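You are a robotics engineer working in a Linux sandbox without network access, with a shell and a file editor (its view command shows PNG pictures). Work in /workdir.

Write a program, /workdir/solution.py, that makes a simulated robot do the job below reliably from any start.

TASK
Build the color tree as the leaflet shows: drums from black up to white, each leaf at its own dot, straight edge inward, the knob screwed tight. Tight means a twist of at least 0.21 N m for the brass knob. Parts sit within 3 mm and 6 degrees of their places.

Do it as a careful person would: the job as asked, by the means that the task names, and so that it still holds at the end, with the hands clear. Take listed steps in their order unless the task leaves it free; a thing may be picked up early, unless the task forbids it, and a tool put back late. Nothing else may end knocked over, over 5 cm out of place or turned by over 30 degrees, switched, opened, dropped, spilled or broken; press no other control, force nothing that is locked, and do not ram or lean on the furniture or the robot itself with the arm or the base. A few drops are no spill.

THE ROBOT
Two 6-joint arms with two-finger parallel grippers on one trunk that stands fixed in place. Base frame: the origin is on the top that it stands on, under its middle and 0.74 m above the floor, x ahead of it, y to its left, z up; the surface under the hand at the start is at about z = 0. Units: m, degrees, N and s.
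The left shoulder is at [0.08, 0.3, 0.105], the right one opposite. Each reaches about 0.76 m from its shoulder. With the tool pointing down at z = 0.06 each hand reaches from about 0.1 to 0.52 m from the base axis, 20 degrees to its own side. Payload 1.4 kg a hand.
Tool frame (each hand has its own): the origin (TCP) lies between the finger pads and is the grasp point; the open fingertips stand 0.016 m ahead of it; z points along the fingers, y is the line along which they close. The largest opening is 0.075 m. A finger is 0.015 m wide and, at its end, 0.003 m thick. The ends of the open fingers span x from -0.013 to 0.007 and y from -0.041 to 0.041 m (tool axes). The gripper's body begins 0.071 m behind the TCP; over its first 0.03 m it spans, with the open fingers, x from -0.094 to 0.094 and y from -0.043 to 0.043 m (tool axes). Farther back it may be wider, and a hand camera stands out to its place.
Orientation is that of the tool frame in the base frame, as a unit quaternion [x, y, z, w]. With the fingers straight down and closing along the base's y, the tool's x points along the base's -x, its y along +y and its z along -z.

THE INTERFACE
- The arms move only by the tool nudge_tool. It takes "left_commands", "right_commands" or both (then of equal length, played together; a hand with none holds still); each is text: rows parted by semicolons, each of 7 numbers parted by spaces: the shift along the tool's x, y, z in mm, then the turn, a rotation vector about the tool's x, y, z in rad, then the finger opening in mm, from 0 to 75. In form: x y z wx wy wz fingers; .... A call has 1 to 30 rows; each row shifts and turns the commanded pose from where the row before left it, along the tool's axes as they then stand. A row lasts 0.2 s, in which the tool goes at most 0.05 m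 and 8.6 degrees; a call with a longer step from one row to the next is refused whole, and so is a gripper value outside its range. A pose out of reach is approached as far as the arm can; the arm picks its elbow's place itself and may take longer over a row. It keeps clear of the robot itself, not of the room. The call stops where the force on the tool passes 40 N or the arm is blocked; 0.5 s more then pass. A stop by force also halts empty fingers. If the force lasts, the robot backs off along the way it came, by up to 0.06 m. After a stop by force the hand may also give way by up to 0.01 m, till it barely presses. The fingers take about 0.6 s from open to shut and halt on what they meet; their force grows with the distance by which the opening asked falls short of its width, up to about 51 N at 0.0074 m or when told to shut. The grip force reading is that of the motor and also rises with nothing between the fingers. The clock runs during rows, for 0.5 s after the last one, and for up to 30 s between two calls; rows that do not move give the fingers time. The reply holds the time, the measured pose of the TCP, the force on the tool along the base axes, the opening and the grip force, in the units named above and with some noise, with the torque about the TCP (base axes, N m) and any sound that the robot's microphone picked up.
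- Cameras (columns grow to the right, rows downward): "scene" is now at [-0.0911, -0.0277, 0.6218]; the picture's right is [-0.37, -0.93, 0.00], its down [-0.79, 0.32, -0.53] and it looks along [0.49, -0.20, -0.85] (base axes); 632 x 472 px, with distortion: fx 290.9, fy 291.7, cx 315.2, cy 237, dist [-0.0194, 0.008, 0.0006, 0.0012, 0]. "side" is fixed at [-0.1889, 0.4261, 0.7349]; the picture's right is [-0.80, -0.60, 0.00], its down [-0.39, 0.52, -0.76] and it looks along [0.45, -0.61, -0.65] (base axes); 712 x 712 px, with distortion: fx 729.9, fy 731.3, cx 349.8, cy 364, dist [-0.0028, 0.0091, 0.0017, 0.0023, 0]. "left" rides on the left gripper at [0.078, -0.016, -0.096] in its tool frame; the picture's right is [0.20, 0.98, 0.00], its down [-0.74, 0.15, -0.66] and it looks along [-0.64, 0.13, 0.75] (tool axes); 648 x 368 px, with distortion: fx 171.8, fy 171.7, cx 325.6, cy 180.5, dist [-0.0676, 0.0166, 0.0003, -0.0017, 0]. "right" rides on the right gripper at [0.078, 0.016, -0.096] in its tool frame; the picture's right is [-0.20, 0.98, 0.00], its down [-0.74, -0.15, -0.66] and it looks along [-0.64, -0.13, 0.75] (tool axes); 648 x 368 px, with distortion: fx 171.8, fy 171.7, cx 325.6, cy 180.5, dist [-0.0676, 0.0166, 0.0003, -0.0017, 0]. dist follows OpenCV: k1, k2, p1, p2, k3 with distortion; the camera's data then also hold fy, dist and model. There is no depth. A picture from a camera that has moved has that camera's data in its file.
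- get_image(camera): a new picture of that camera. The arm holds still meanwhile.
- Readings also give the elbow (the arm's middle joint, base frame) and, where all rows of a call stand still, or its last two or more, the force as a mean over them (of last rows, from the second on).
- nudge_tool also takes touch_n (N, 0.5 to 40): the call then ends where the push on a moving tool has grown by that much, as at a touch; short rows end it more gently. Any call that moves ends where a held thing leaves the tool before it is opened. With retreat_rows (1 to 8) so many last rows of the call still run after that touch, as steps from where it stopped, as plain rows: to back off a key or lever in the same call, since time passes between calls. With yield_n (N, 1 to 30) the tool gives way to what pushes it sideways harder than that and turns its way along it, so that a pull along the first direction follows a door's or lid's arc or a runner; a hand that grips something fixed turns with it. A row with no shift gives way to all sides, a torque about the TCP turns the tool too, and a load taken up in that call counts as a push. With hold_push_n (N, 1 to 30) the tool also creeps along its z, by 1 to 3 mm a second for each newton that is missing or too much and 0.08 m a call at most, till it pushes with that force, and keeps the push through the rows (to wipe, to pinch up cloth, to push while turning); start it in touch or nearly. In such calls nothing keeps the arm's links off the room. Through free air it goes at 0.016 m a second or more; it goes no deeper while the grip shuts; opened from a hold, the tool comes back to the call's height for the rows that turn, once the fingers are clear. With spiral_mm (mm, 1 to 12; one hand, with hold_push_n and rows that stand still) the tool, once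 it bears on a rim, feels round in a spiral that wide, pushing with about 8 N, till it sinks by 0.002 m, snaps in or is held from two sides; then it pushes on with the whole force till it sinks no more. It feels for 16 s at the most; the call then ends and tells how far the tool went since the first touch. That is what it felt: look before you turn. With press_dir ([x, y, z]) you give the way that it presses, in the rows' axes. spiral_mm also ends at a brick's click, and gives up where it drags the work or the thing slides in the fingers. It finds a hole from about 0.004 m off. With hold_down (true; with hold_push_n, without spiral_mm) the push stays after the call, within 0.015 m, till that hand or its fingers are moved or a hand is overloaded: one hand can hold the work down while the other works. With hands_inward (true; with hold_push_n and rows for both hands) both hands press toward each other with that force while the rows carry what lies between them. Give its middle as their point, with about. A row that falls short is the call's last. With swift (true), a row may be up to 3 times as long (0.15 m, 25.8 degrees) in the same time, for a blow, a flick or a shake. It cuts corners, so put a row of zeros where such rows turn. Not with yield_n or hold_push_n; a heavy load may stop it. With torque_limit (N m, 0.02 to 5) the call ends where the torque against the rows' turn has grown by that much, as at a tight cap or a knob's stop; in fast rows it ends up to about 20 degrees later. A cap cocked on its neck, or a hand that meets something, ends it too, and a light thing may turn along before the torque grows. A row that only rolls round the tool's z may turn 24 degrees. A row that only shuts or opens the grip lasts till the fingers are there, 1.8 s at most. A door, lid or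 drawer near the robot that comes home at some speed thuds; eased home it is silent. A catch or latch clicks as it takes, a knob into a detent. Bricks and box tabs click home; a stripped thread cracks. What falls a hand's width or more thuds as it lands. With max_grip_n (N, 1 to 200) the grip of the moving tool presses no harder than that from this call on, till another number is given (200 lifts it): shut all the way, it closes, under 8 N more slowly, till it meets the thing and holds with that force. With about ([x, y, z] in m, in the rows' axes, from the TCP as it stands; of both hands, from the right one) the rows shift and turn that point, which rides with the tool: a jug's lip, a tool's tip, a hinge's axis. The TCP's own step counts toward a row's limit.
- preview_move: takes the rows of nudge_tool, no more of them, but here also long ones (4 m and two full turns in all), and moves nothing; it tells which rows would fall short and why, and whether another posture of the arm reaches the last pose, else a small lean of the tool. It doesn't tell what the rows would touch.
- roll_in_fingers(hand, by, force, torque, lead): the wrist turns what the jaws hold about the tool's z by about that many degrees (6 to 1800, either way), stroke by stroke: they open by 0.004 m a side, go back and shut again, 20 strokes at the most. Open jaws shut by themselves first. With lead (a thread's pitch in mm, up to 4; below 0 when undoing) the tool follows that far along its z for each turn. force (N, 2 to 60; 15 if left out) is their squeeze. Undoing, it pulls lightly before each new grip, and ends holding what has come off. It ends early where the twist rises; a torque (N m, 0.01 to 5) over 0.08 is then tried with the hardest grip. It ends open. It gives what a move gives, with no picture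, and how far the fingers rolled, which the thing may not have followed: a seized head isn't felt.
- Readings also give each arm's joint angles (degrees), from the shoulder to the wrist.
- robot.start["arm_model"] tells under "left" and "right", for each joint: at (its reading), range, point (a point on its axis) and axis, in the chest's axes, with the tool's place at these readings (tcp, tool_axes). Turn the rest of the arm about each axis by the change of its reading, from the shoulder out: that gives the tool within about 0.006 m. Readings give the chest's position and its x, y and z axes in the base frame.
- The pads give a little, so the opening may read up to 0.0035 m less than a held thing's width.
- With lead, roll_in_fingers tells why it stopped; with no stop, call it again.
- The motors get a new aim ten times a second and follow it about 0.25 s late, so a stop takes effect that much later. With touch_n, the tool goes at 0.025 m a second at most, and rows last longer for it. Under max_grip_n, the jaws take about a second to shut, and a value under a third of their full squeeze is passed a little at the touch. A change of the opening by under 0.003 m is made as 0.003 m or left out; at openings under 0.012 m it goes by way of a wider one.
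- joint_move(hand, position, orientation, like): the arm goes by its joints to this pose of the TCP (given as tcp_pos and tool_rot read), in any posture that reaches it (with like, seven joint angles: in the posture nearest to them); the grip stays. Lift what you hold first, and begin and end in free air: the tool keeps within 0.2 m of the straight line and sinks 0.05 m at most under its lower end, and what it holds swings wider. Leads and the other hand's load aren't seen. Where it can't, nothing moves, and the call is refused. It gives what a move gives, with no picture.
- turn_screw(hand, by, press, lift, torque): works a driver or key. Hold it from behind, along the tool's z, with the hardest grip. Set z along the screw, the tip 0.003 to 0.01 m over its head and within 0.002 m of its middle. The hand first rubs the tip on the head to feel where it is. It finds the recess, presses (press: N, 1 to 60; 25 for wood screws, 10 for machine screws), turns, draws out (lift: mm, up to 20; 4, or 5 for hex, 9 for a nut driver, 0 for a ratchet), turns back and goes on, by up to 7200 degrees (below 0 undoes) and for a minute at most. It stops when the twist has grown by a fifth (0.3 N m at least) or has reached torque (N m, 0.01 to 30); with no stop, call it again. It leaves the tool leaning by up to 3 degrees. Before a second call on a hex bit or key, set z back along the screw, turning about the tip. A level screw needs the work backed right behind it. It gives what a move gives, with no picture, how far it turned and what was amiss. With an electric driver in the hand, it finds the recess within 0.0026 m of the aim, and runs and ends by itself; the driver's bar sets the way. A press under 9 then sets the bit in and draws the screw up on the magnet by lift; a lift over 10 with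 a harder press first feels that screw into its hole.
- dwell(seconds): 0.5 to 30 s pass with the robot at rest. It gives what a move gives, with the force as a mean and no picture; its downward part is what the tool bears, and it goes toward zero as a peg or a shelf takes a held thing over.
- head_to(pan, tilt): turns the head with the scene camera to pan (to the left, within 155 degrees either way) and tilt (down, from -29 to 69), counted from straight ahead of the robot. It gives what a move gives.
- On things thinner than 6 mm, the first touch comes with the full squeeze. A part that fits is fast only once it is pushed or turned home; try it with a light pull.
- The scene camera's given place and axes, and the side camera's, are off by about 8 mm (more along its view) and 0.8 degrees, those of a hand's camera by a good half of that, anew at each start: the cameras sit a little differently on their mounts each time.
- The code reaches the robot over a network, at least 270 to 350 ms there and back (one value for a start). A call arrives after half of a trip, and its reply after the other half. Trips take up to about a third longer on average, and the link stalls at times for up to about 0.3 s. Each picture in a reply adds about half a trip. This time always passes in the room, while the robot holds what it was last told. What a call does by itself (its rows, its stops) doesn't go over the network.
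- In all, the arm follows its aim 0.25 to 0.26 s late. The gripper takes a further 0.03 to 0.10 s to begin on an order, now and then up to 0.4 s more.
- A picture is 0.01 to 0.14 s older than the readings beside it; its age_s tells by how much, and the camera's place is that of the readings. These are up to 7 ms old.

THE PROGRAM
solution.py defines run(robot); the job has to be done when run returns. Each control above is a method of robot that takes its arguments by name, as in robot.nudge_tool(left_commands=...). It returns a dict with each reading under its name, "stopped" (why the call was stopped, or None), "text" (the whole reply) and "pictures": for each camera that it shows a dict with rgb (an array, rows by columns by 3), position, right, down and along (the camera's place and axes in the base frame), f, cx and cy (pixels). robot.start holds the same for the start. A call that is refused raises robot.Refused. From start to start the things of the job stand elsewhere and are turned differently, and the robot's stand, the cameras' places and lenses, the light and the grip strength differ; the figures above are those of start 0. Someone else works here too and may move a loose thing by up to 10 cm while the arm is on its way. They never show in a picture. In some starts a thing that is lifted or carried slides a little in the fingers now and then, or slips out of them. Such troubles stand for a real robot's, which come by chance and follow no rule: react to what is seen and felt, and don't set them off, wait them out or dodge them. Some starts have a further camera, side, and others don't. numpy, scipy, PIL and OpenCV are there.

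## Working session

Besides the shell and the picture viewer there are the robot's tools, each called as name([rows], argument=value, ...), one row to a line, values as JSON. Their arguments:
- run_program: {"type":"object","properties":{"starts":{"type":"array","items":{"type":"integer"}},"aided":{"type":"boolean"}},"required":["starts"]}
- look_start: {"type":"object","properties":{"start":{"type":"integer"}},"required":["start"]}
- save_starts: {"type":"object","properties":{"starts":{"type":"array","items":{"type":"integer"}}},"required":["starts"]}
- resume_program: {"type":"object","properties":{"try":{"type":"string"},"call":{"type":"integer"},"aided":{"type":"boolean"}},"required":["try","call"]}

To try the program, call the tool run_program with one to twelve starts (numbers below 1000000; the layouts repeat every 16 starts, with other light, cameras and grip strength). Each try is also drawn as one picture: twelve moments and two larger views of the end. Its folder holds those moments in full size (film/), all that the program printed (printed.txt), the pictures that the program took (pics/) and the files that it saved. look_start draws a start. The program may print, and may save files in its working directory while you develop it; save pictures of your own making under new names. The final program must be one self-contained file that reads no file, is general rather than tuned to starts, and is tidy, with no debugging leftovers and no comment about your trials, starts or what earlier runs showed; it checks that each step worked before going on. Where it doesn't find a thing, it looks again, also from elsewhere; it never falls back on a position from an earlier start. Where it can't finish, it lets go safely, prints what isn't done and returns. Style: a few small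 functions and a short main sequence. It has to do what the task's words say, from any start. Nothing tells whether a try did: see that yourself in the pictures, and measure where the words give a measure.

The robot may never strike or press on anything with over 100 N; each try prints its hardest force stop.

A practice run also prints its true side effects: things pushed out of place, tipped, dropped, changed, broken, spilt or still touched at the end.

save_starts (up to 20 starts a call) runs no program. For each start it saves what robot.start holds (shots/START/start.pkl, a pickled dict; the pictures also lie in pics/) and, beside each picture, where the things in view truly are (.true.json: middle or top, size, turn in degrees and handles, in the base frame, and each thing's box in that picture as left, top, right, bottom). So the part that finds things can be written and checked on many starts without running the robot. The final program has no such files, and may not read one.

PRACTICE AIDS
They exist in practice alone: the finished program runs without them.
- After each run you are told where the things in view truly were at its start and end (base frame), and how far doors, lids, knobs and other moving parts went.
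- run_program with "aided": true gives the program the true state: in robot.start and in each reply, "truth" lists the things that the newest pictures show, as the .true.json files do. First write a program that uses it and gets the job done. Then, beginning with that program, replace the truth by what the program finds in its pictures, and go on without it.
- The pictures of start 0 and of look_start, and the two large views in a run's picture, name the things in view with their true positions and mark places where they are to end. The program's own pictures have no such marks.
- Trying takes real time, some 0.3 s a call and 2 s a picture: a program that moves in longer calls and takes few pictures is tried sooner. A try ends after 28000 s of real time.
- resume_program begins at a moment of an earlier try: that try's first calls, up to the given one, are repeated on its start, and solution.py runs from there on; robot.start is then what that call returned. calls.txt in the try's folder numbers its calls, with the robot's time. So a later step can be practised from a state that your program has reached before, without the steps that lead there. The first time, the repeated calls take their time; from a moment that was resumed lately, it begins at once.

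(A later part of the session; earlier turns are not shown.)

View /workdir/v/g0.png

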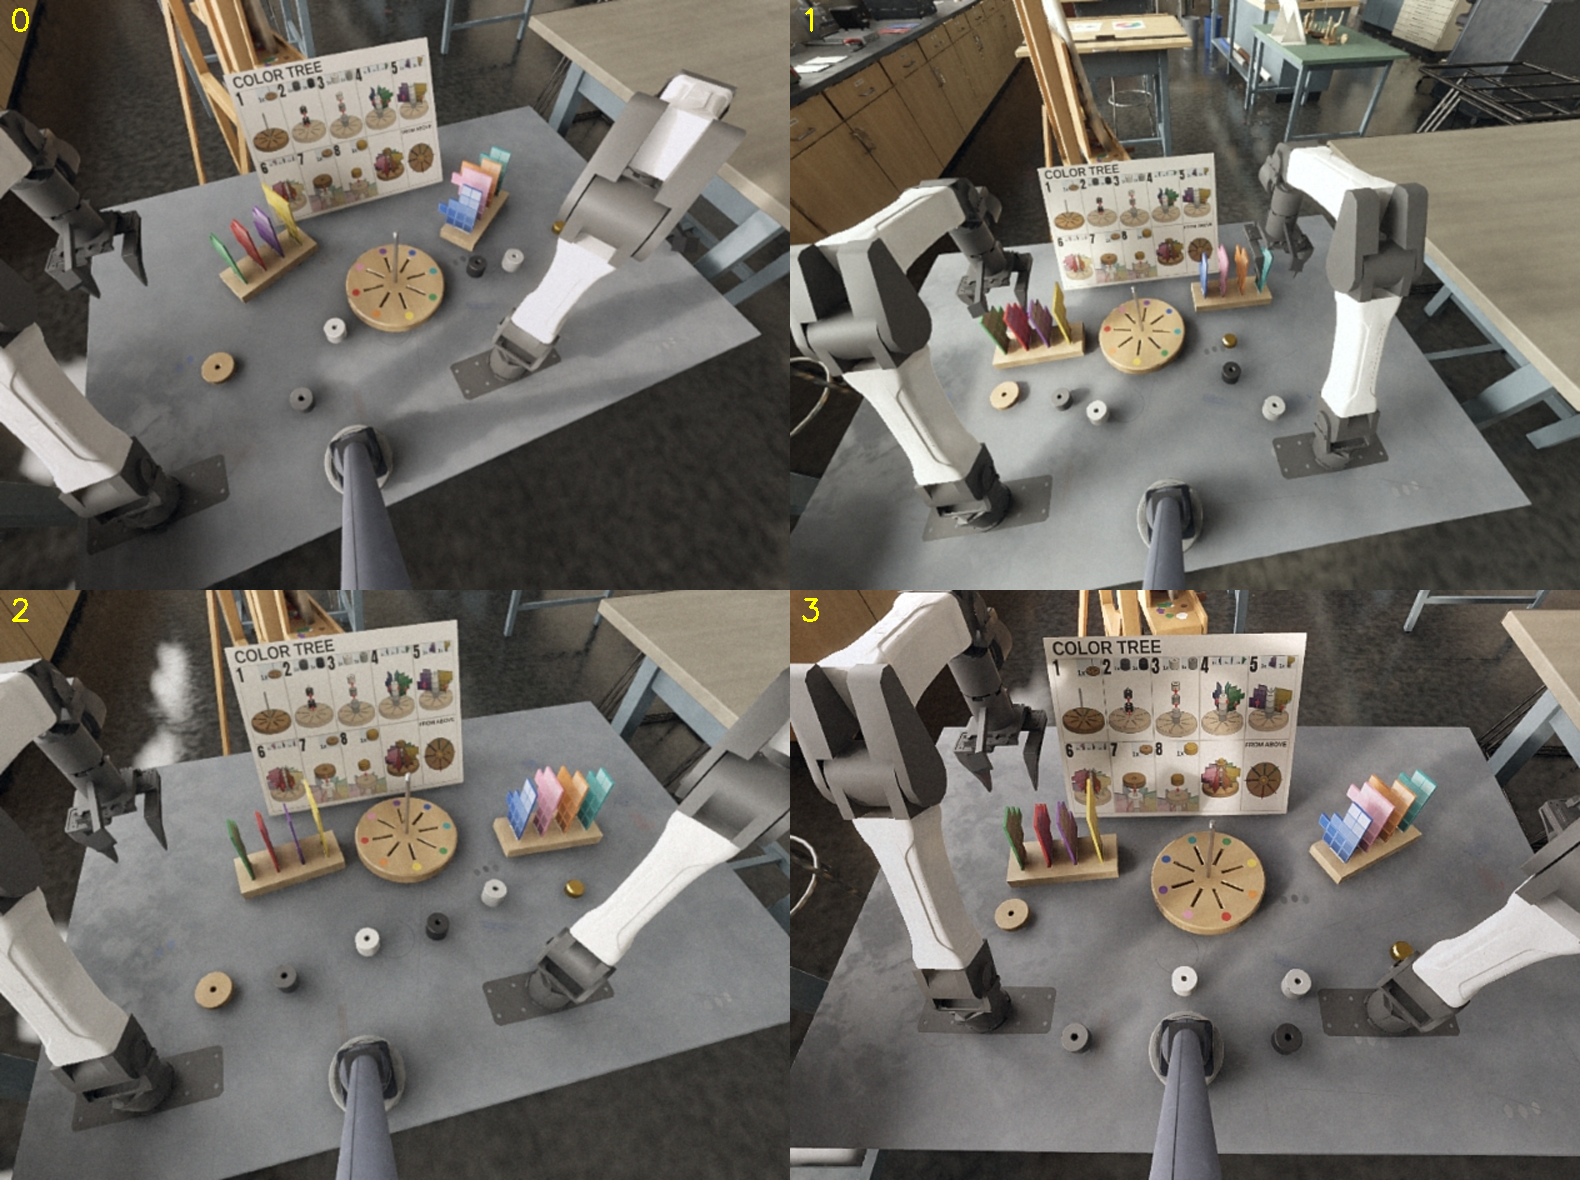

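View /workdir/v/g1.png

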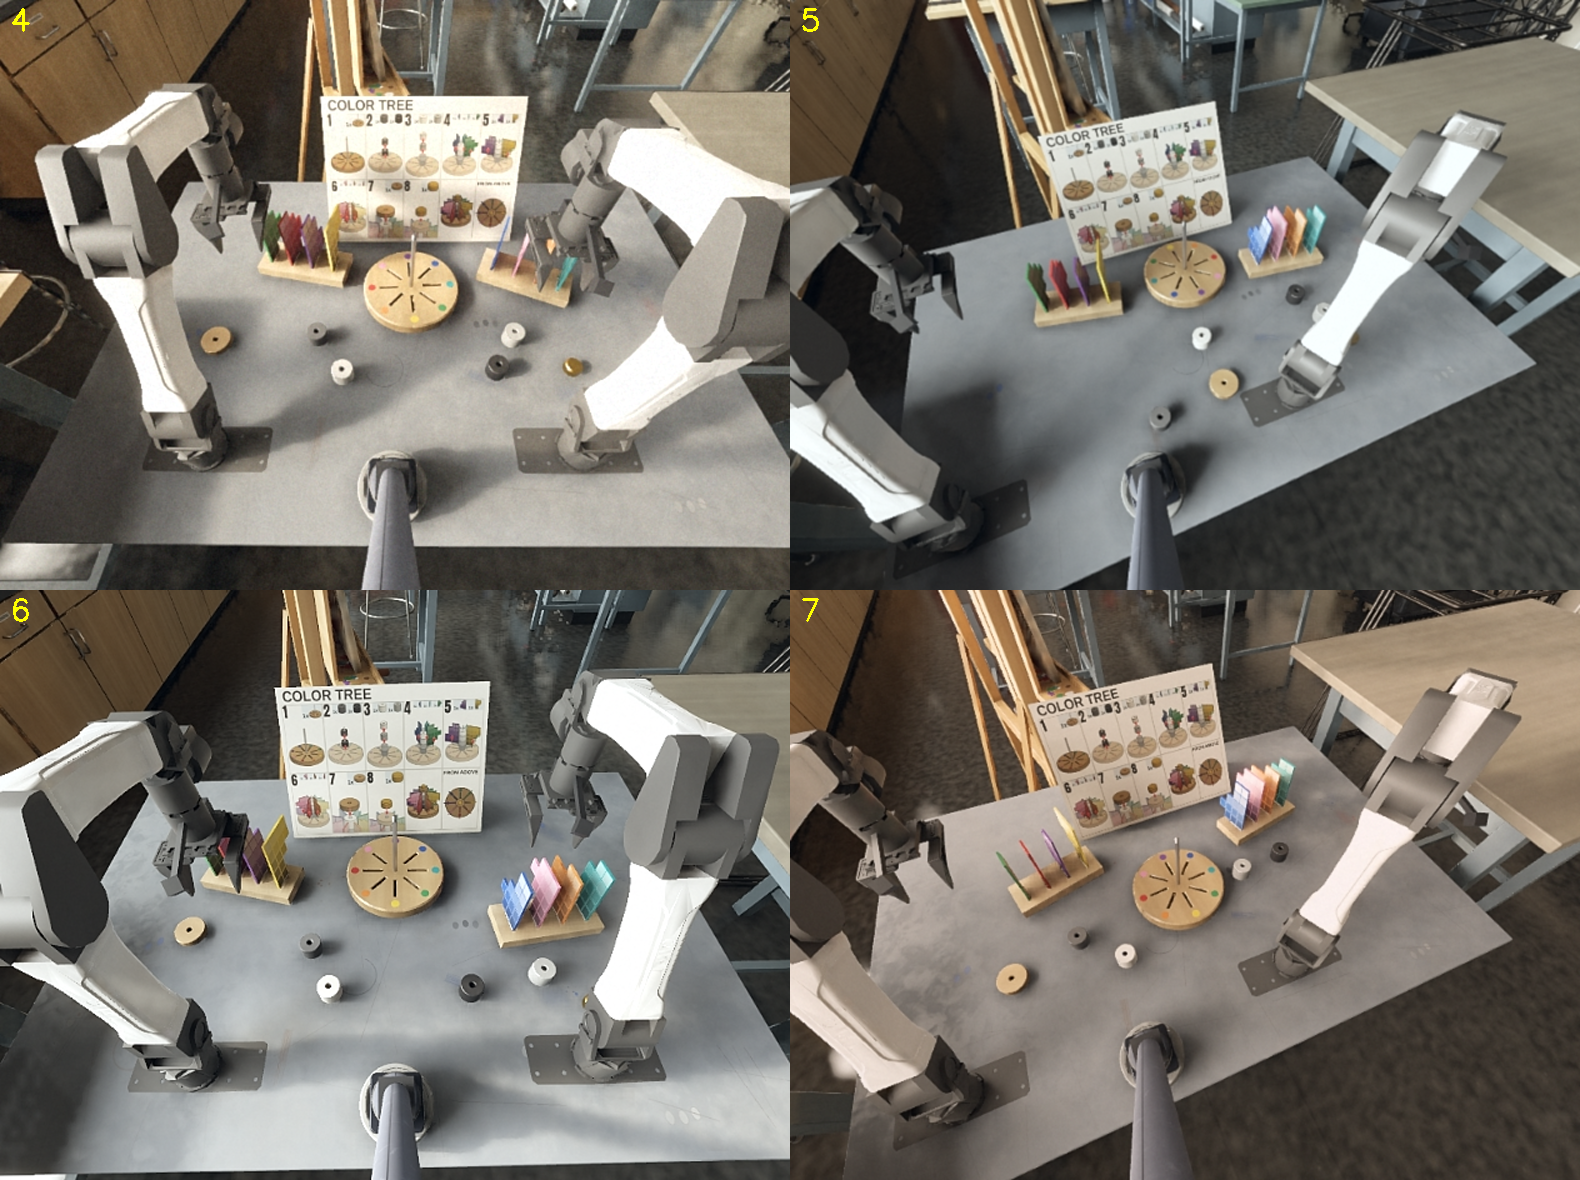

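View /workdir/v/g2.png

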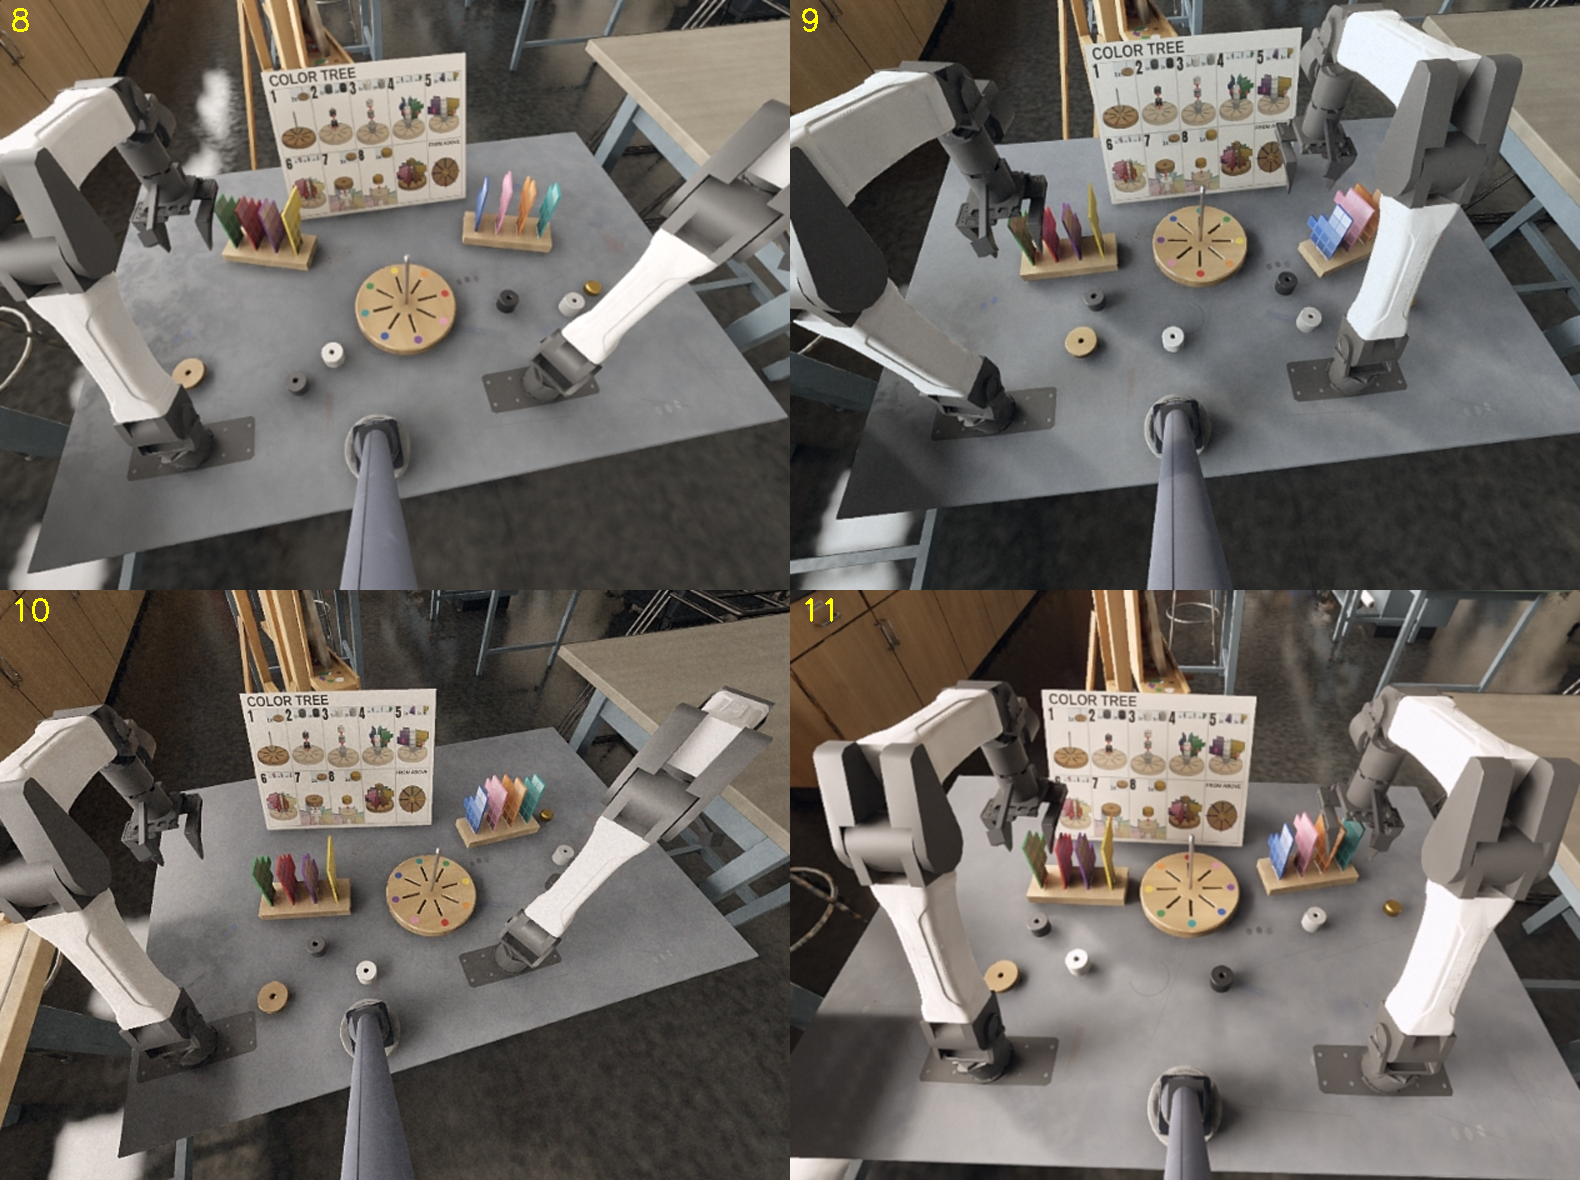

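View /workdir/v/g3.png

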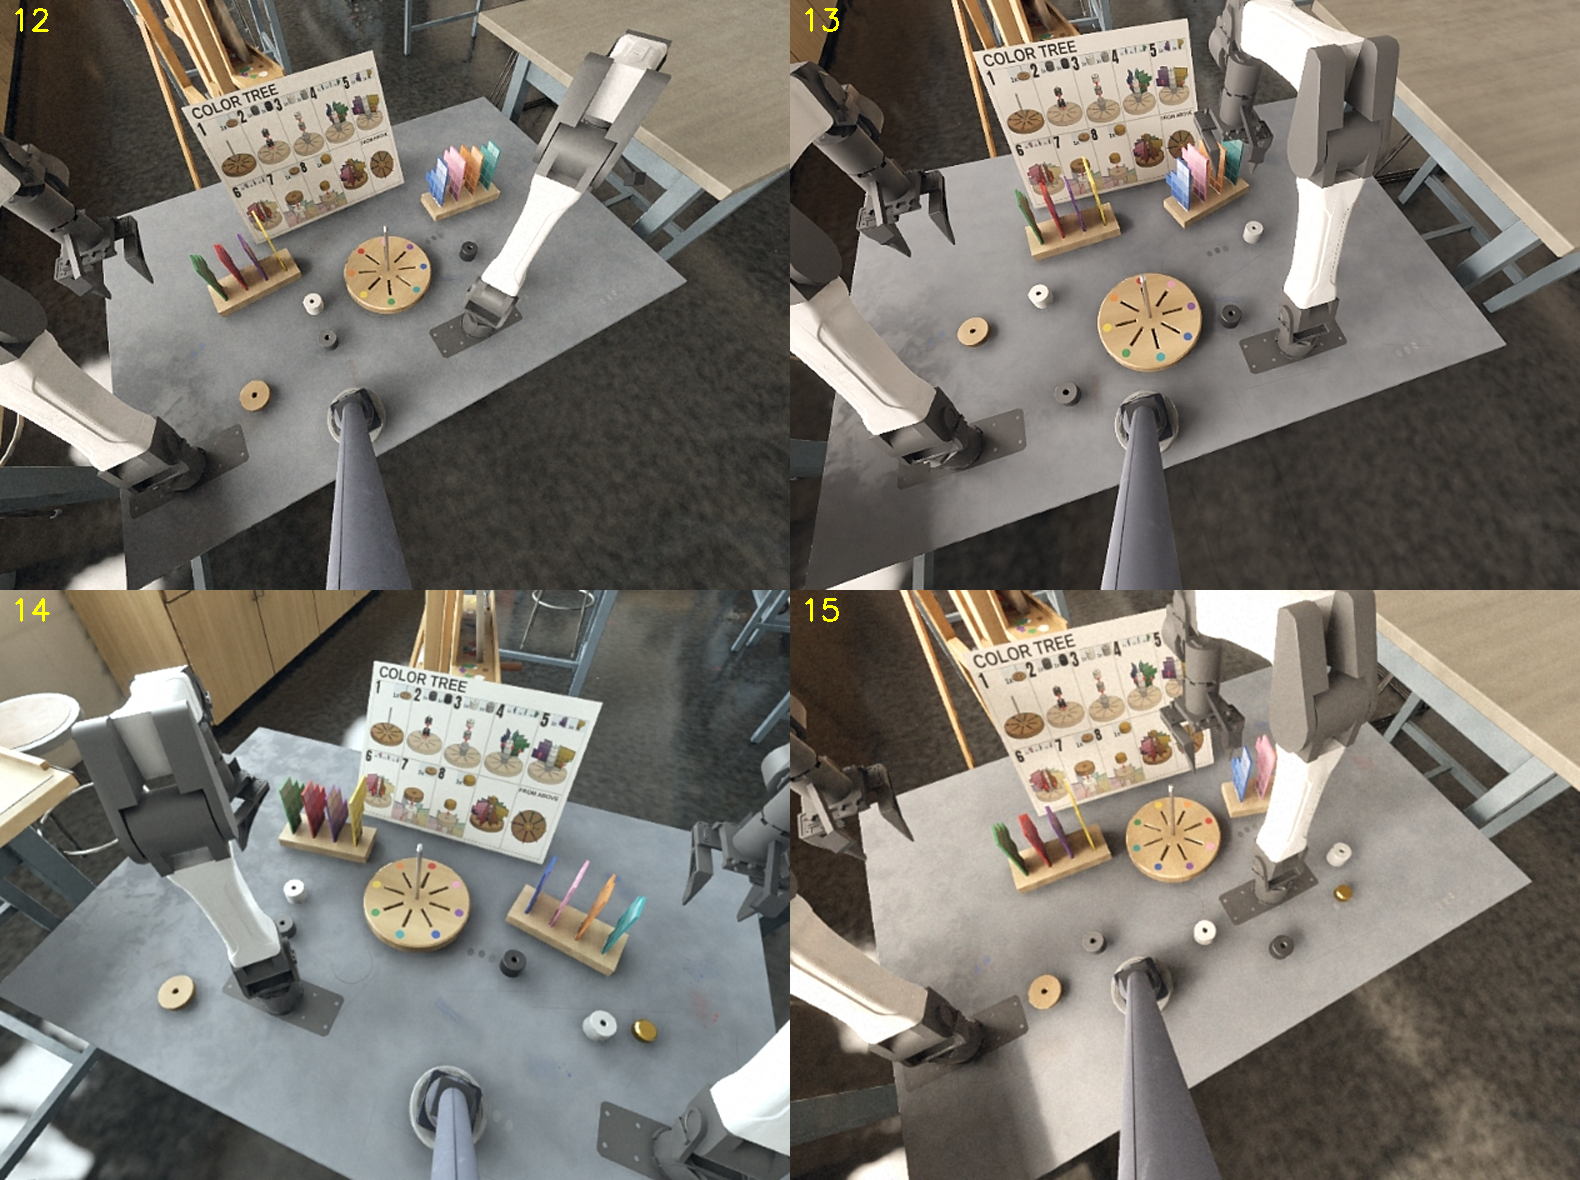

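```bash
cd /workdir; cat > tr.py <<'E'
import json,glob,pickle
def truth(s):
    d={}
    for f in sorted(glob.glob(f'shots/{s}/pics/*.true.json')):
        for t in json.load(open(f))['things']:
            d.setdefault(t['name'],t)
    return d
E
python3 -c "
from tr import *
for s in range(16):
    d=truth(s)
    st=pickle.load(open(f'shots/{s}/start.pkl','rb'))
    f=d['color tree foot']
    print(s,'foot',f['centre'][:2],f['yaw'],f['size'],f['foot_top_z'], 'L',st['left_tcp_pos'],'R',st['right_tcp_pos'])
    print('    ',' '.join(f\"{k.split()[0]}{d[k]['centre'][:2]}h{d[k]['size'][2]}\" for k in ['black drum','dark grey drum','light grey drum','white drum','top disc','brass knob'] if k in d))
    print('    ',' '.join(f\"{k}{d[k+' hue leaf']['centre'][:2]}y{d[k+' hue leaf']['yaw']:.0f}\" for k in ['green','yellow','blue','teal'] if k+' hue leaf' in d), [k for k in d if 'leaf' not in k and 'drum' not in k][3:])
"
```

```text
0 foot [0.284, -0.171] 177.0 [0.196, 0.196, 0.173] [0.0, 0.173] L [0.3999, 0.2947, 0.109] R [0.1621, -0.5419, 0.1283]
     black[0.264, -0.345]h0.031 dark[0.125, 0.059]h0.028 light[0.25, -0.424]h0.032 white[0.23, -0.03]h0.029 top[0.238, 0.185]h0.014 brass[0.296, -0.579]h0.018
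     green[0.425, 0.122]y24 yellow[0.482, -0.003]y24 blue[0.376, -0.348]y35 teal[0.448, -0.467]y35 []
1 foot [0.361, 0.021] 168.0 [0.196, 0.196, 0.173] [0.0, 0.173] L [0.3934, 0.2967, 0.1146] R [0.3985, -0.2929, 0.1215]
     black[0.231, -0.156]h0.031 dark[0.227, 0.193]h0.028 light[0.145, -0.219]h0.032 white[0.188, 0.12]h0.029 top[0.256, 0.312]h0.014 brass[0.313, -0.173]h0.018
     green[0.386, 0.323]y2 yellow[0.391, 0.185]y2 blue[0.472, -0.14]y-1 teal[0.46, -0.283]y-1 []
2 foot [0.401, -0.156] 179.0 [0.196, 0.196, 0.173] [0.0, 0.173] L [0.3975, 0.2943, 0.1158] R [0.1883, -0.6285, 0.1276]
     black[0.2, -0.158]h0.031 dark[0.168, 0.097]h0.028 light[0.24, -0.275]h0.032 white[0.2, -0.039]h0.029 top[0.177, 0.209]h0.014 brass[0.219, -0.423]h0.018
     green[0.401, 0.142]y8 yellow[0.421, 0.005]y8 blue[0.378, -0.362]y-2 teal[0.361, -0.499]y-2 []
3 foot [0.281, -0.037] -70.0 [0.196, 0.196, 0.173] [0.0, 0.173] L [0.3992, 0.2942, 0.1278] R [0.1981, -0.5254, 0.1541]
     black[0.018, -0.141]h0.031 dark[0.017, 0.156]h0.028 light[0.096, -0.165]h0.032 white[0.101, 0.003]h0.029 top[0.215, 0.293]h0.014 brass[0.152, -0.342]h0.018
     green[0.335, 0.286]y7 yellow[0.351, 0.155]y7 blue[0.346, -0.257]y30 teal[0.405, -0.382]y30 []
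4 foot [0.375, -0.037] -177.0 [0.196, 0.196, 0.173] [0.0, 0.173] L [0.3992, 0.2942, 0.119] R [0.3041, -0.2958, 0.1273]
     black[0.198, -0.189]h0.031 dark[0.266, 0.145]h0.028 light[0.265, -0.23]h0.032 white[0.189, 0.09]h0.029 top[0.255, 0.34]h0.014 brass[0.203, -0.331]h0.018
     green[0.48, 0.256]y-12 yellow[0.452, 0.121]y-12 blue[0.457, -0.226]y-23 teal[0.394, -0.349]y-23 []
5 foot [0.412, -0.213] 6.0 [0.196, 0.196, 0.173] [0.0, 0.173] L [0.393, 0.2947, 0.1161] R [0.1846, -0.6221, 0.1222]
     black[0.252, -0.422]h0.031 dark[0.101, -0.044]h0.028 light[0.185, -0.45]h0.032 white[0.227, -0.179]h0.029 top[0.122, -0.181]h0.014 brass[0.116, -0.474]h0.018
     green[0.448, 0.109]y-11 yellow[0.421, -0.027]y-11 blue[0.398, -0.393]y-7 teal[0.373, -0.523]y-7 []
6 foot [0.414, -0.006] 179.0 [0.196, 0.196, 0.173] [0.0, 0.173] L [0.3057, 0.2957, 0.1275] R [0.3983, -0.2945, 0.1209]
     black[0.168, -0.127]h0.031 dark[0.254, 0.148]h0.028 light[0.194, -0.25]h0.032 white[0.173, 0.108]h0.029 top[0.294, 0.379]h0.014 brass[0.141, -0.324]h0.018
     green[0.453, 0.345]y-15 yellow[0.418, 0.212]y-15 blue[0.311, -0.211]y8 teal[0.32, -0.348]y8 []
7 foot [0.294, -0.16] -176.0 [0.196, 0.196, 0.173] [0.0, 0.173] L [0.3991, 0.2945, 0.1168] R [0.191, -0.6223, 0.1268]
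     black[0.294, -0.411]h0.031 dark[0.255, 0.068]h0.028 light[0.282, -0.307]h0.032 white[0.184, -0.009]h0.029 top[0.223, 0.202]h0.014 brass[0.14, -0.479]h0.018
     green[0.415, 0.155]y16 yellow[0.453, 0.023]y16 blue[0.423, -0.348]y14 teal[0.446, -0.484]y14 []
8 foot [0.253, -0.093] 5.0 [0.196, 0.196, 0.173] [0.0, 0.173] L [0.3982, 0.2952, 0.1175] R [0.1904, -0.6238, 0.1293]
     black[0.226, -0.294]h0.031 dark[0.134, 0.123]h0.028 light[0.197, -0.416]h0.032 white[0.175, 0.056]h0.029 top[0.188, 0.318]h0.014 brass[0.229, -0.48]h0.018
     green[0.496, 0.23]y-19 yellow[0.452, 0.099]y-19 blue[0.447, -0.296]y-18 teal[0.395, -0.424]y-18 []
9 foot [0.361, -0.081] -97.0 [0.196, 0.196, 0.173] [0.0, 0.173] L [0.2996, 0.2423, 0.127] R [0.3973, -0.2949, 0.1208]
     black[0.247, -0.236]h0.031 dark[0.251, 0.134]h0.028 light[0.165, -0.258]h0.032 white[0.154, -0.007]h0.029 top[0.169, 0.158]h0.014 brass[0.189, -0.458]h0.018
     green[0.378, 0.256]y2 yellow[0.382, 0.119]y2 blue[0.326, -0.318]y19 teal[0.361, -0.451]y19 []
10 foot [0.24, -0.192] -89.0 [0.196, 0.196, 0.173] [0.0, 0.173] L [0.3983, 0.2953, 0.1157] R [0.1909, -0.623, 0.1203]
     black[0.187, -0.469]h0.031 dark[0.182, 0.069]h0.028 light[0.255, -0.528]h0.032 white[0.104, -0.016]h0.029 top[0.107, 0.163]h0.014 brass[0.386, -0.561]h0.018
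     green[0.333, 0.138]y-11 yellow[0.306, 0.003]y-11 blue[0.404, -0.348]y1 teal[0.396, -0.487]y1 []
11 foot [0.378, -0.003] 93.0 [0.196, 0.196, 0.173] [0.0, 0.173] L [0.3985, 0.2952, 0.1173] R [0.3979, -0.2927, 0.1224]
     black[0.194, -0.059]h0.031 dark[0.292, 0.279]h0.028 light[0.319, -0.239]h0.032 white[0.218, 0.191]h0.029 top[0.191, 0.32]h0.014 brass[0.355, -0.404]h0.018
     green[0.411, 0.29]y0 yellow[0.41, 0.152]y0 blue[0.447, -0.176]y12 teal[0.466, -0.312]y12 []
12 foot [0.255, -0.187] 114.0 [0.196, 0.196, 0.173] [0.0, 0.173] L [0.3985, 0.2948, 0.1159] R [0.1907, -0.6267, 0.1263]
     black[0.22, -0.381]h0.031 dark[0.165, -0.007]h0.028 light[0.122, -0.436]h0.032 white[0.256, -0.008]h0.029 top[0.126, 0.159]h0.014 brass[0.249, -0.59]h0.018
     green[0.386, 0.161]y6 yellow[0.4, 0.023]y6 blue[0.405, -0.393]y-2 teal[0.39, -0.53]y-2 []
13 foot [0.182, -0.054] 88.0 [0.196, 0.196, 0.173] [0.0, 0.173] L [0.3992, 0.2942, 0.1154] R [0.3932, -0.2942, 0.1293]
     black[0.14, -0.201]h0.031 dark[0.09, 0.118]h0.028 light[0.313, -0.323]h0.032 white[0.294, 0.139]h0.029 top[0.26, 0.271]h0.014 brass[0.181, -0.43]h0.018
     green[0.453, 0.122]y4 yellow[0.464, -0.015]y4 blue[0.445, -0.191]y18 teal[0.479, -0.325]y18 []
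14 foot [0.304, 0.154] 89.0 [0.196, 0.196, 0.173] [0.0, 0.173] L [0.2365, 0.4967, 0.1218] R [0.3985, -0.2952, 0.1209]
     black[0.246, -0.038]h0.031 dark[0.167, 0.356]h0.028 light[0.192, -0.183]h0.032 white[0.24, 0.376]h0.029 top[-0.004, 0.461]h0.014 brass[0.213, -0.25]h0.018
     green[0.403, 0.454]y6 yellow[0.418, 0.317]y6 blue[0.385, -0.048]y-13 teal[0.344, -0.18]y-13 []
15 foot [0.249, -0.181] -3.0 [0.196, 0.196, 0.173] [0.0, 0.173] L [0.3979, 0.2941, 0.1264] R [0.3087, -0.295, 0.1252]
     black[-0.049, -0.25]h0.031 dark[0.113, 0.046]h0.028 light[0.057, -0.464]h0.032 white[0.039, -0.141]h0.029 top[0.073, 0.154]h0.014 brass[-0.014, -0.423]h0.018
     green[0.336, 0.112]y-3 yellow[0.33, -0.025]y-3 blue[0.296, -0.36]y-15 teal[0.249, -0.491]y-15 []
```

```bash
cd /workdir; ls; python3 -c "
from tr import *
d=truth(0)
for k,v in d.items(): print(v)
import os
print([s for s in range(16) if os.path.exists(f'shots/{s}/pics/000_side.png')])
for s in range(16):
    st=pickle.load(open(f'shots/{s}/start.pkl','rb'))
    p=st['pictures']
    print(s,p['scene']['position'],p['scene']['f'],p['left']['f'],p['right']['f'],p['left']['cx'],p['left']['cy'],p['left']['dist'],st['head pan, tilt'], st['chest position'])
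"
```

```text
pics
shots
start0
tr.py
v
{'name': 'color tree foot', 'centre': [0.284, -0.171, 0.087], 'size': [0.196, 0.196, 0.173], 'yaw': 177.0, 'tilt': 0, 'foot_top_z': [0.0, 0.173]}
{'name': 'black drum', 'centre': [0.264, -0.345, 0.016], 'size': [0.038, 0.038, 0.031], 'yaw': 128.0, 'tilt': 0, 'foot_top_z': [0.0, 0.031]}
{'name': 'dark grey drum', 'centre': [0.125, 0.059, 0.014], 'size': [0.038, 0.038, 0.028], 'yaw': 165.0, 'tilt': 0, 'foot_top_z': [0.0, 0.028]}
{'name': 'light grey drum', 'centre': [0.25, -0.424, 0.016], 'size': [0.038, 0.038, 0.032], 'yaw': 37.0, 'tilt': 0, 'foot_top_z': [0.0, 0.032]}
{'name': 'white drum', 'centre': [0.23, -0.03, 0.015], 'size': [0.038, 0.038, 0.029], 'yaw': 175.0, 'tilt': 0, 'foot_top_z': [0.0, 0.029]}
{'name': 'green hue leaf', 'centre': [0.425, 0.122, 0.075], 'size': [0.084, 0.004, 0.132], 'yaw': 24.0, 'tilt': 1, 'foot_top_z': [0.008, 0.142], 'box': [-196, 68, 177, 215]}
{'name': 'red hue leaf', 'centre': [0.444, 0.08, 0.076], 'size': [0.084, 0.004, 0.132], 'yaw': 24.0, 'tilt': 0, 'foot_top_z': [0.01, 0.142], 'box': [-183, 146, 147, 231]}
{'name': 'purple hue leaf', 'centre': [0.463, 0.039, 0.076], 'size': [0.084, 0.004, 0.132], 'yaw': 24.0, 'tilt': 0, 'foot_top_z': [0.01, 0.142], 'box': [-186, 195, 59, 245]}
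{'name': 'yellow hue leaf', 'centre': [0.482, -0.003, 0.075], 'size': [0.084, 0.004, 0.132], 'yaw': 24.0, 'tilt': 1, 'foot_top_z': [0.008, 0.142], 'box': [-196, 211, 63, 293]}
{'name': 'blue hue leaf', 'centre': [0.376, -0.348, 0.076], 'size': [0.084, 0.004, 0.132], 'yaw': 35.0, 'tilt': 0, 'foot_top_z': [0.01, 0.142]}
{'name': 'pink hue leaf', 'centre': [0.404, -0.387, 0.075], 'size': [0.084, 0.004, 0.132], 'yaw': 34.0, 'tilt': 1, 'foot_top_z': [0.008, 0.142]}
{'name': 'orange hue leaf', 'centre': [0.43, -0.423, 0.075], 'size': [0.084, 0.004, 0.132], 'yaw': 35.0, 'tilt': 1, 'foot_top_z': [0.008, 0.142]}
{'name': 'teal hue leaf', 'centre': [0.448, -0.467, 0.075], 'size': [0.063, 0.004, 0.132], 'yaw': 35.0, 'tilt': 1, 'foot_top_z': [0.009, 0.142]}
{'name': 'top disc', 'centre': [0.238, 0.185, 0.007], 'size': [0.056, 0.056, 0.014], 'yaw': -54.0, 'tilt': 0, 'foot_top_z': [0.0, 0.014]}
{'name': 'brass knob', 'centre': [0.296, -0.579, 0.009], 'size': [0.032, 0.032, 0.018], 'yaw': 91.0, 'tilt': 0, 'foot_top_z': [0.0, 0.018]}
{'name': 'leaf holder', 'centre': [0.434, 0.051, 0.012], 'size': [0.19, 0.08, 0.024], 'yaw': -66.0, 'tilt': 0, 'foot_top_z': [0.0, 0.024], 'box': [-10, 57, 214, 151]}
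[0, 1, 2, 3, 4, 5, 6, 7, 8, 9, 10, 11, 12, 13, 14, 15]
0 [-0.0911 -0.0277  0.6218] 290.9 171.8 171.8 325.6 180.5 [-0.0676  0.0166  0.0003 -0.0017  0.    ] [-21.9, 58.2] [0.0, -0.0001, 0.105]
1 [-0.0762 -0.0119  0.6344] 257.9 171.8 171.8 325.6 180.5 [-0.0676  0.0166  0.0003 -0.0017  0.    ] [-8.1, 49.1] [0.0001, -0.0, 0.105]
2 [-0.0869 -0.0185  0.623 ] 320.1 171.8 171.8 325.6 180.5 [-0.0676  0.0166  0.0003 -0.0017  0.    ] [-14.2, 57.3] [0.0001, 0.0001, 0.105]
3 [-0.0868 -0.0008  0.6207] 328.2 171.8 171.8 325.6 180.5 [-0.0676  0.0166  0.0003 -0.0017  0.    ] [-0.6, 59.0] [0.0, 0.0001, 0.105]
4 [-8.060e-02 -2.000e-04  6.275e-01] 293.3 171.8 171.8 325.6 180.5 [-0.0676  0.0166  0.0003 -0.0017  0.    ] [-0.1, 53.9] [0.0, 0.0, 0.1049]
5 [-0.0855 -0.0288  0.6281] 268.6 171.8 171.8 325.6 180.5 [-0.0676  0.0166  0.0003 -0.0017  0.    ] [-21.1, 53.5] [0.0, -0.0, 0.1051]
6 [-0.0805 -0.0008  0.6277] 308.2 171.8 171.8 325.6 180.5 [-0.0676  0.0166  0.0003 -0.0017  0.    ] [-0.6, 53.8] [0.0001, 0.0001, 0.1048]
7 [-0.0884 -0.0283  0.6248] 267.8 171.8 171.8 325.6 180.5 [-0.0676  0.0166  0.0003 -0.0017  0.    ] [-21.6, 55.9] [-0.0001, -0.0, 0.105]
8 [-0.0866 -0.0135  0.6222] 285.2 171.8 171.8 325.6 180.5 [-0.0676  0.0166  0.0003 -0.0017  0.    ] [-10.4, 57.9] [0.0, 0.0, 0.105]
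9 [-0.0909 -0.0072  0.6173] 282.7 171.8 171.8 325.6 180.5 [-0.0676  0.0166  0.0003 -0.0017  0.    ] [-6.0, 61.8] [0.0, 0.0001, 0.1048]
10 [-0.0877 -0.0204  0.6227] 260.1 171.8 171.8 325.6 180.5 [-0.0676  0.0166  0.0003 -0.0017  0.    ] [-15.7, 57.5] [-0.0001, 0.0002, 0.1048]
11 [-0.0803  0.0018  0.6279] 304.6 171.8 171.8 325.6 180.5 [-0.0676  0.0166  0.0003 -0.0017  0.    ] [1.3, 53.7] [0.0, 0.0002, 0.105]
12 [-0.0984 -0.0318  0.617 ] 252.7 171.8 171.8 325.6 180.5 [-0.0676  0.0166  0.0003 -0.0017  0.    ] [-27.3, 62.0] [0.0, 0.0001, 0.1049]
13 [-0.0942 -0.0222  0.6172] 273.0 171.8 171.8 325.6 180.5 [-0.0676  0.0166  0.0003 -0.0017  0.    ] [-18.6, 61.9] [-0.0001, -0.0001, 0.105]
14 [-0.0875  0.0305  0.6267] 314.5 171.8 171.8 325.6 180.5 [-0.0676  0.0166  0.0003 -0.0017  0.    ] [22.9, 54.5] [-0.0002, 0.0, 0.1049]
15 [-0.1038 -0.0296  0.6122] 268.4 171.8 171.8 325.6 180.5 [-0.0676  0.0166  0.0003 -0.0017  0.    ] [-27.8, 66.1] [-0.0, -0.0001, 0.105]
```

look_start(start=3)

```text
time_s: 0.0
left_tcp_pos: [0.3992, 0.2942, 0.1278]
left_tool_rot: [-0.002, 1.0, -0.006, -0.002]
left_contact_force: [-0.3, -0.5, 0.7]
left_moment: [-0.03, 0.01, 0.0]
left_gripper_width: 0.075
left_grip_force: 0.1
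left_joint angles: [0.5, 25.3, 0.0, 72.9, 81.9, 89.3, 0.7]
left_elbow: [0.193, 0.299, 0.344]
right_tcp_pos: [0.1981, -0.5254, 0.1541]
right_tool_rot: [0.004, 1.0, -0.012, 0.012]
right_contact_force: [0.5, -1.0, -0.5]
right_moment: [0.01, -0.01, 0.02]
right_gripper_width: 0.075
right_grip_force: 0.0
right_joint angles: [-51.2, 2.4, 0.0, 95.4, 80.2, 89.8, -50.7]
right_elbow: [0.079, -0.3239, 0.369]
chest position: [0.0, 0.0001, 0.105]
chest axes: [[1.0, 0.0, 0.0], [0.0, 1.0, 0.0], [0.0, 0.0, 1.0]]
head pan, tilt: [-0.6, 59.0]
pictures: runs/002_start3/pics/000_scene.png, runs/002_start3/pics/000_right.png, runs/002_start3/pics/000_left.png, runs/002_start3/pics/000_side.png
```

```bash
cd /workdir; mkdir -p dev
cat > dev/kin.py <<'E'
import numpy as np
from scipy.spatial.transform import Rotation as Rot
def fk_model(m,q):
    T=np.eye(4)
    for i in range(7):
        a=np.array(m['axis'][i]); p=np.array(m['point'][i])
        if np.linalg.norm(a)<.5: continue
        R=Rot.from_rotvec(a/np.linalg.norm(a)*np.radians(q[i]-m['at'][i])).as_matrix()
        A=np.eye(4);A[:3,:3]=R;A[:3,3]=p-R@p
        T=T@A
    E=np.eye(4);E[:3,:3]=np.array(m['tool_axes']).T;E[:3,3]=m['tcp']
    return T@E,T
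E
python3 -c "
import sys;sys.path.insert(0,'dev')
from kin import *
import pickle
np.set_printoptions(precision=4,suppress=True)
for s in (0,1,14):
  st=pickle.load(open(f'shots/{s}/start.pkl','rb'))
  for h in ('left','right'):
    m=st['arm_model'][h]
    q=[0,0,0,90,0,90,0]
    T=np.eye(4);out=[]
    for i in range(7):
        a=np.array(m['axis'][i]); p=np.array(m['point'][i])
        if np.linalg.norm(a)<.5: continue
        out.append((T[:3,:3]@p+T[:3,3],T[:3,:3]@a))
        R=Rot.from_rotvec(a/np.linalg.norm(a)*np.radians(q[i]-m['at'][i])).as_matrix()
        A=np.eye(4);A[:3,:3]=R;A[:3,3]=p-R@p
        T=T@A
    print(s,h)
    if s==0:
      for o in out: print('  ',*o)
    print(fk_model(m,q)[0][:3].ravel())
"
```

```text
0 left
   [ 0.06    0.3    -0.0409] [ 0.  0. -1.]
   [ 0.08  0.3  -0.  ] [-0.  1.  0.]
   [0.08  0.3   0.264] [-0.  1. -0.]
   [0.325  0.2999 0.324 ] [-0.  1.  0.]
   [0.3989 0.3    0.3635] [-0. -0.  1.]
   [0.4343 0.3    0.324 ] [-1.0001  0.     -0.0001]
[ 0.      0.      1.0001  0.5653 -0.0001  1.     -0.      0.2999 -1.
 -0.0001  0.0001  0.28  ]
0 right
   [ 0.06   -0.3    -0.0409] [0. 0. 1.]
   [ 0.08   -0.2999  0.    ] [0. 1. 0.]
   [ 0.0799 -0.3     0.264 ] [ 0.  1. -0.]
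   [ 0.325  -0.3     0.3241] [ 0.  1. -0.]
   [ 0.3989 -0.3001  0.3636] [ 0.  0. -1.]
   [ 0.4343 -0.3001  0.3241] [1. 0. 0.]
[-0.     -0.      1.      0.5652  0.0001  1.      0.     -0.3001 -1.
  0.0001  0.      0.2801]
1 left
[-0.      0.0001  1.      0.5652 -0.      1.     -0.0001  0.3    -1.
 -0.     -0.0001  0.28  ]
1 right
[ 0.0001  0.0001  1.0001  0.5652  0.0001  1.     -0.0001 -0.3001 -1.
  0.0001  0.0001  0.2802]
14 left
[ 0.      0.0001  1.      0.5653 -0.0001  1.     -0.      0.3    -1.
 -0.      0.      0.2801]
14 right
[ 0.      0.0001  1.      0.5653  0.0001  1.     -0.0001 -0.3    -1.
  0.0001  0.0001  0.2801]
```

```bash
cd /workdir; cat > dev/k.py <<'E'
import numpy as np
from scipy.spatial.transform import Rotation as Rot
LIM=np.array([[-148,173],[-88,118],[2,175],[-88,88],[2,178],[-118,118]],float)
SIDE={'left':1,'right':-1}
def Rz(a): return Rot.from_euler('z',a,degrees=True).as_matrix()
def Ry(a): return Rot.from_euler('y',a,degrees=True).as_matrix()
def Rx(a): return Rot.from_euler('x',a,degrees=True).as_matrix()
DOWN=np.diag([-1.,1,-1])
def tool(yaw,pitch=0,roll=0):
    # pitch>0: fingers lean toward the heading
    return Rz(yaw)@Ry(-pitch)@Rx(roll)@DOWN
def ik(hand,p,R):
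    s=SIDE[hand]
    W=np.asarray(p)-R@[.044,0,.1664]-[.06,.3*s,.105]
    az=np.arctan2(W[1],W[0])
    u=np.array([np.cos(az),np.sin(az),0]);n=np.array([-u[1],u[0],0])
    z=R[:,2]
    tot=np.arctan2(z@u,z[2])%(2*np.pi)
    d=np.array([np.sin(tot),np.cos(tot)])
    w=np.array([W@u-.02,W[2]])-.0739*d
    L1,L2,off=.264,np.hypot(.245,.06),np.arctan2(.06,.245)
    c=(w@w-L1**2-L2**2)/(2*L1*L2)
    if abs(c)>1: return None
    e=np.arccos(c)
    q2=np.arctan2(w[0],w[1])-np.arctan2(L2*np.sin(e),L1+L2*c)
    q3=e+off
    q4=tot-q2-q3
    q5=np.pi/2-s*-np.arcsin(z@n)*-1
    a5=np.cross(d[0]*u+[0,0,d[1]],n)
    a5=a5/np.linalg.norm(a5)
    x=R[:,0]
    q6=np.arctan2(x@np.cross(z,-a5),x@-a5)*-s
    return np.degrees([-s*az,q2,q3,q4,q5,q6])
def margin(hand,p,R):
    q=ik(hand,p,R)
    if q is None: return -99
    return np.minimum(q-LIM[:,0],LIM[:,1]-q).min()
E
python3 -c "
import sys;sys.path.insert(0,'dev')
from kin import *
from k import *
import pickle
np.set_printoptions(precision=2,suppress=True,linewidth=200)
st=pickle.load(open(f'shots/0/start.pkl','rb'))
for h in ('left','right'):
  for q in ([10,20,0,100,50,70,30],[-30,40,0,80,20,120,-60]):
    T=fk_model(st['arm_model'][h],q)[0]
    print(q,ik(h,T[:3,3]+[0,0,.105],T[:3,:3]))
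"
```

```text
[10, 20, 0, 100, 50, 70, 30] [ 10.    20.   100.    50.   110.    30.01]
[-30, 40, 0, 80, 20, 120, -60] [-29.99  39.99  80.02  19.99  60.   -60.  ]
[10, 20, 0, 100, 50, 70, 30] [  9.98  20.    99.98  50.02 110.    29.99]
[-30, 40, 0, 80, 20, 120, -60] [-30.    40.01  79.96  20.03  60.   -59.99]
```

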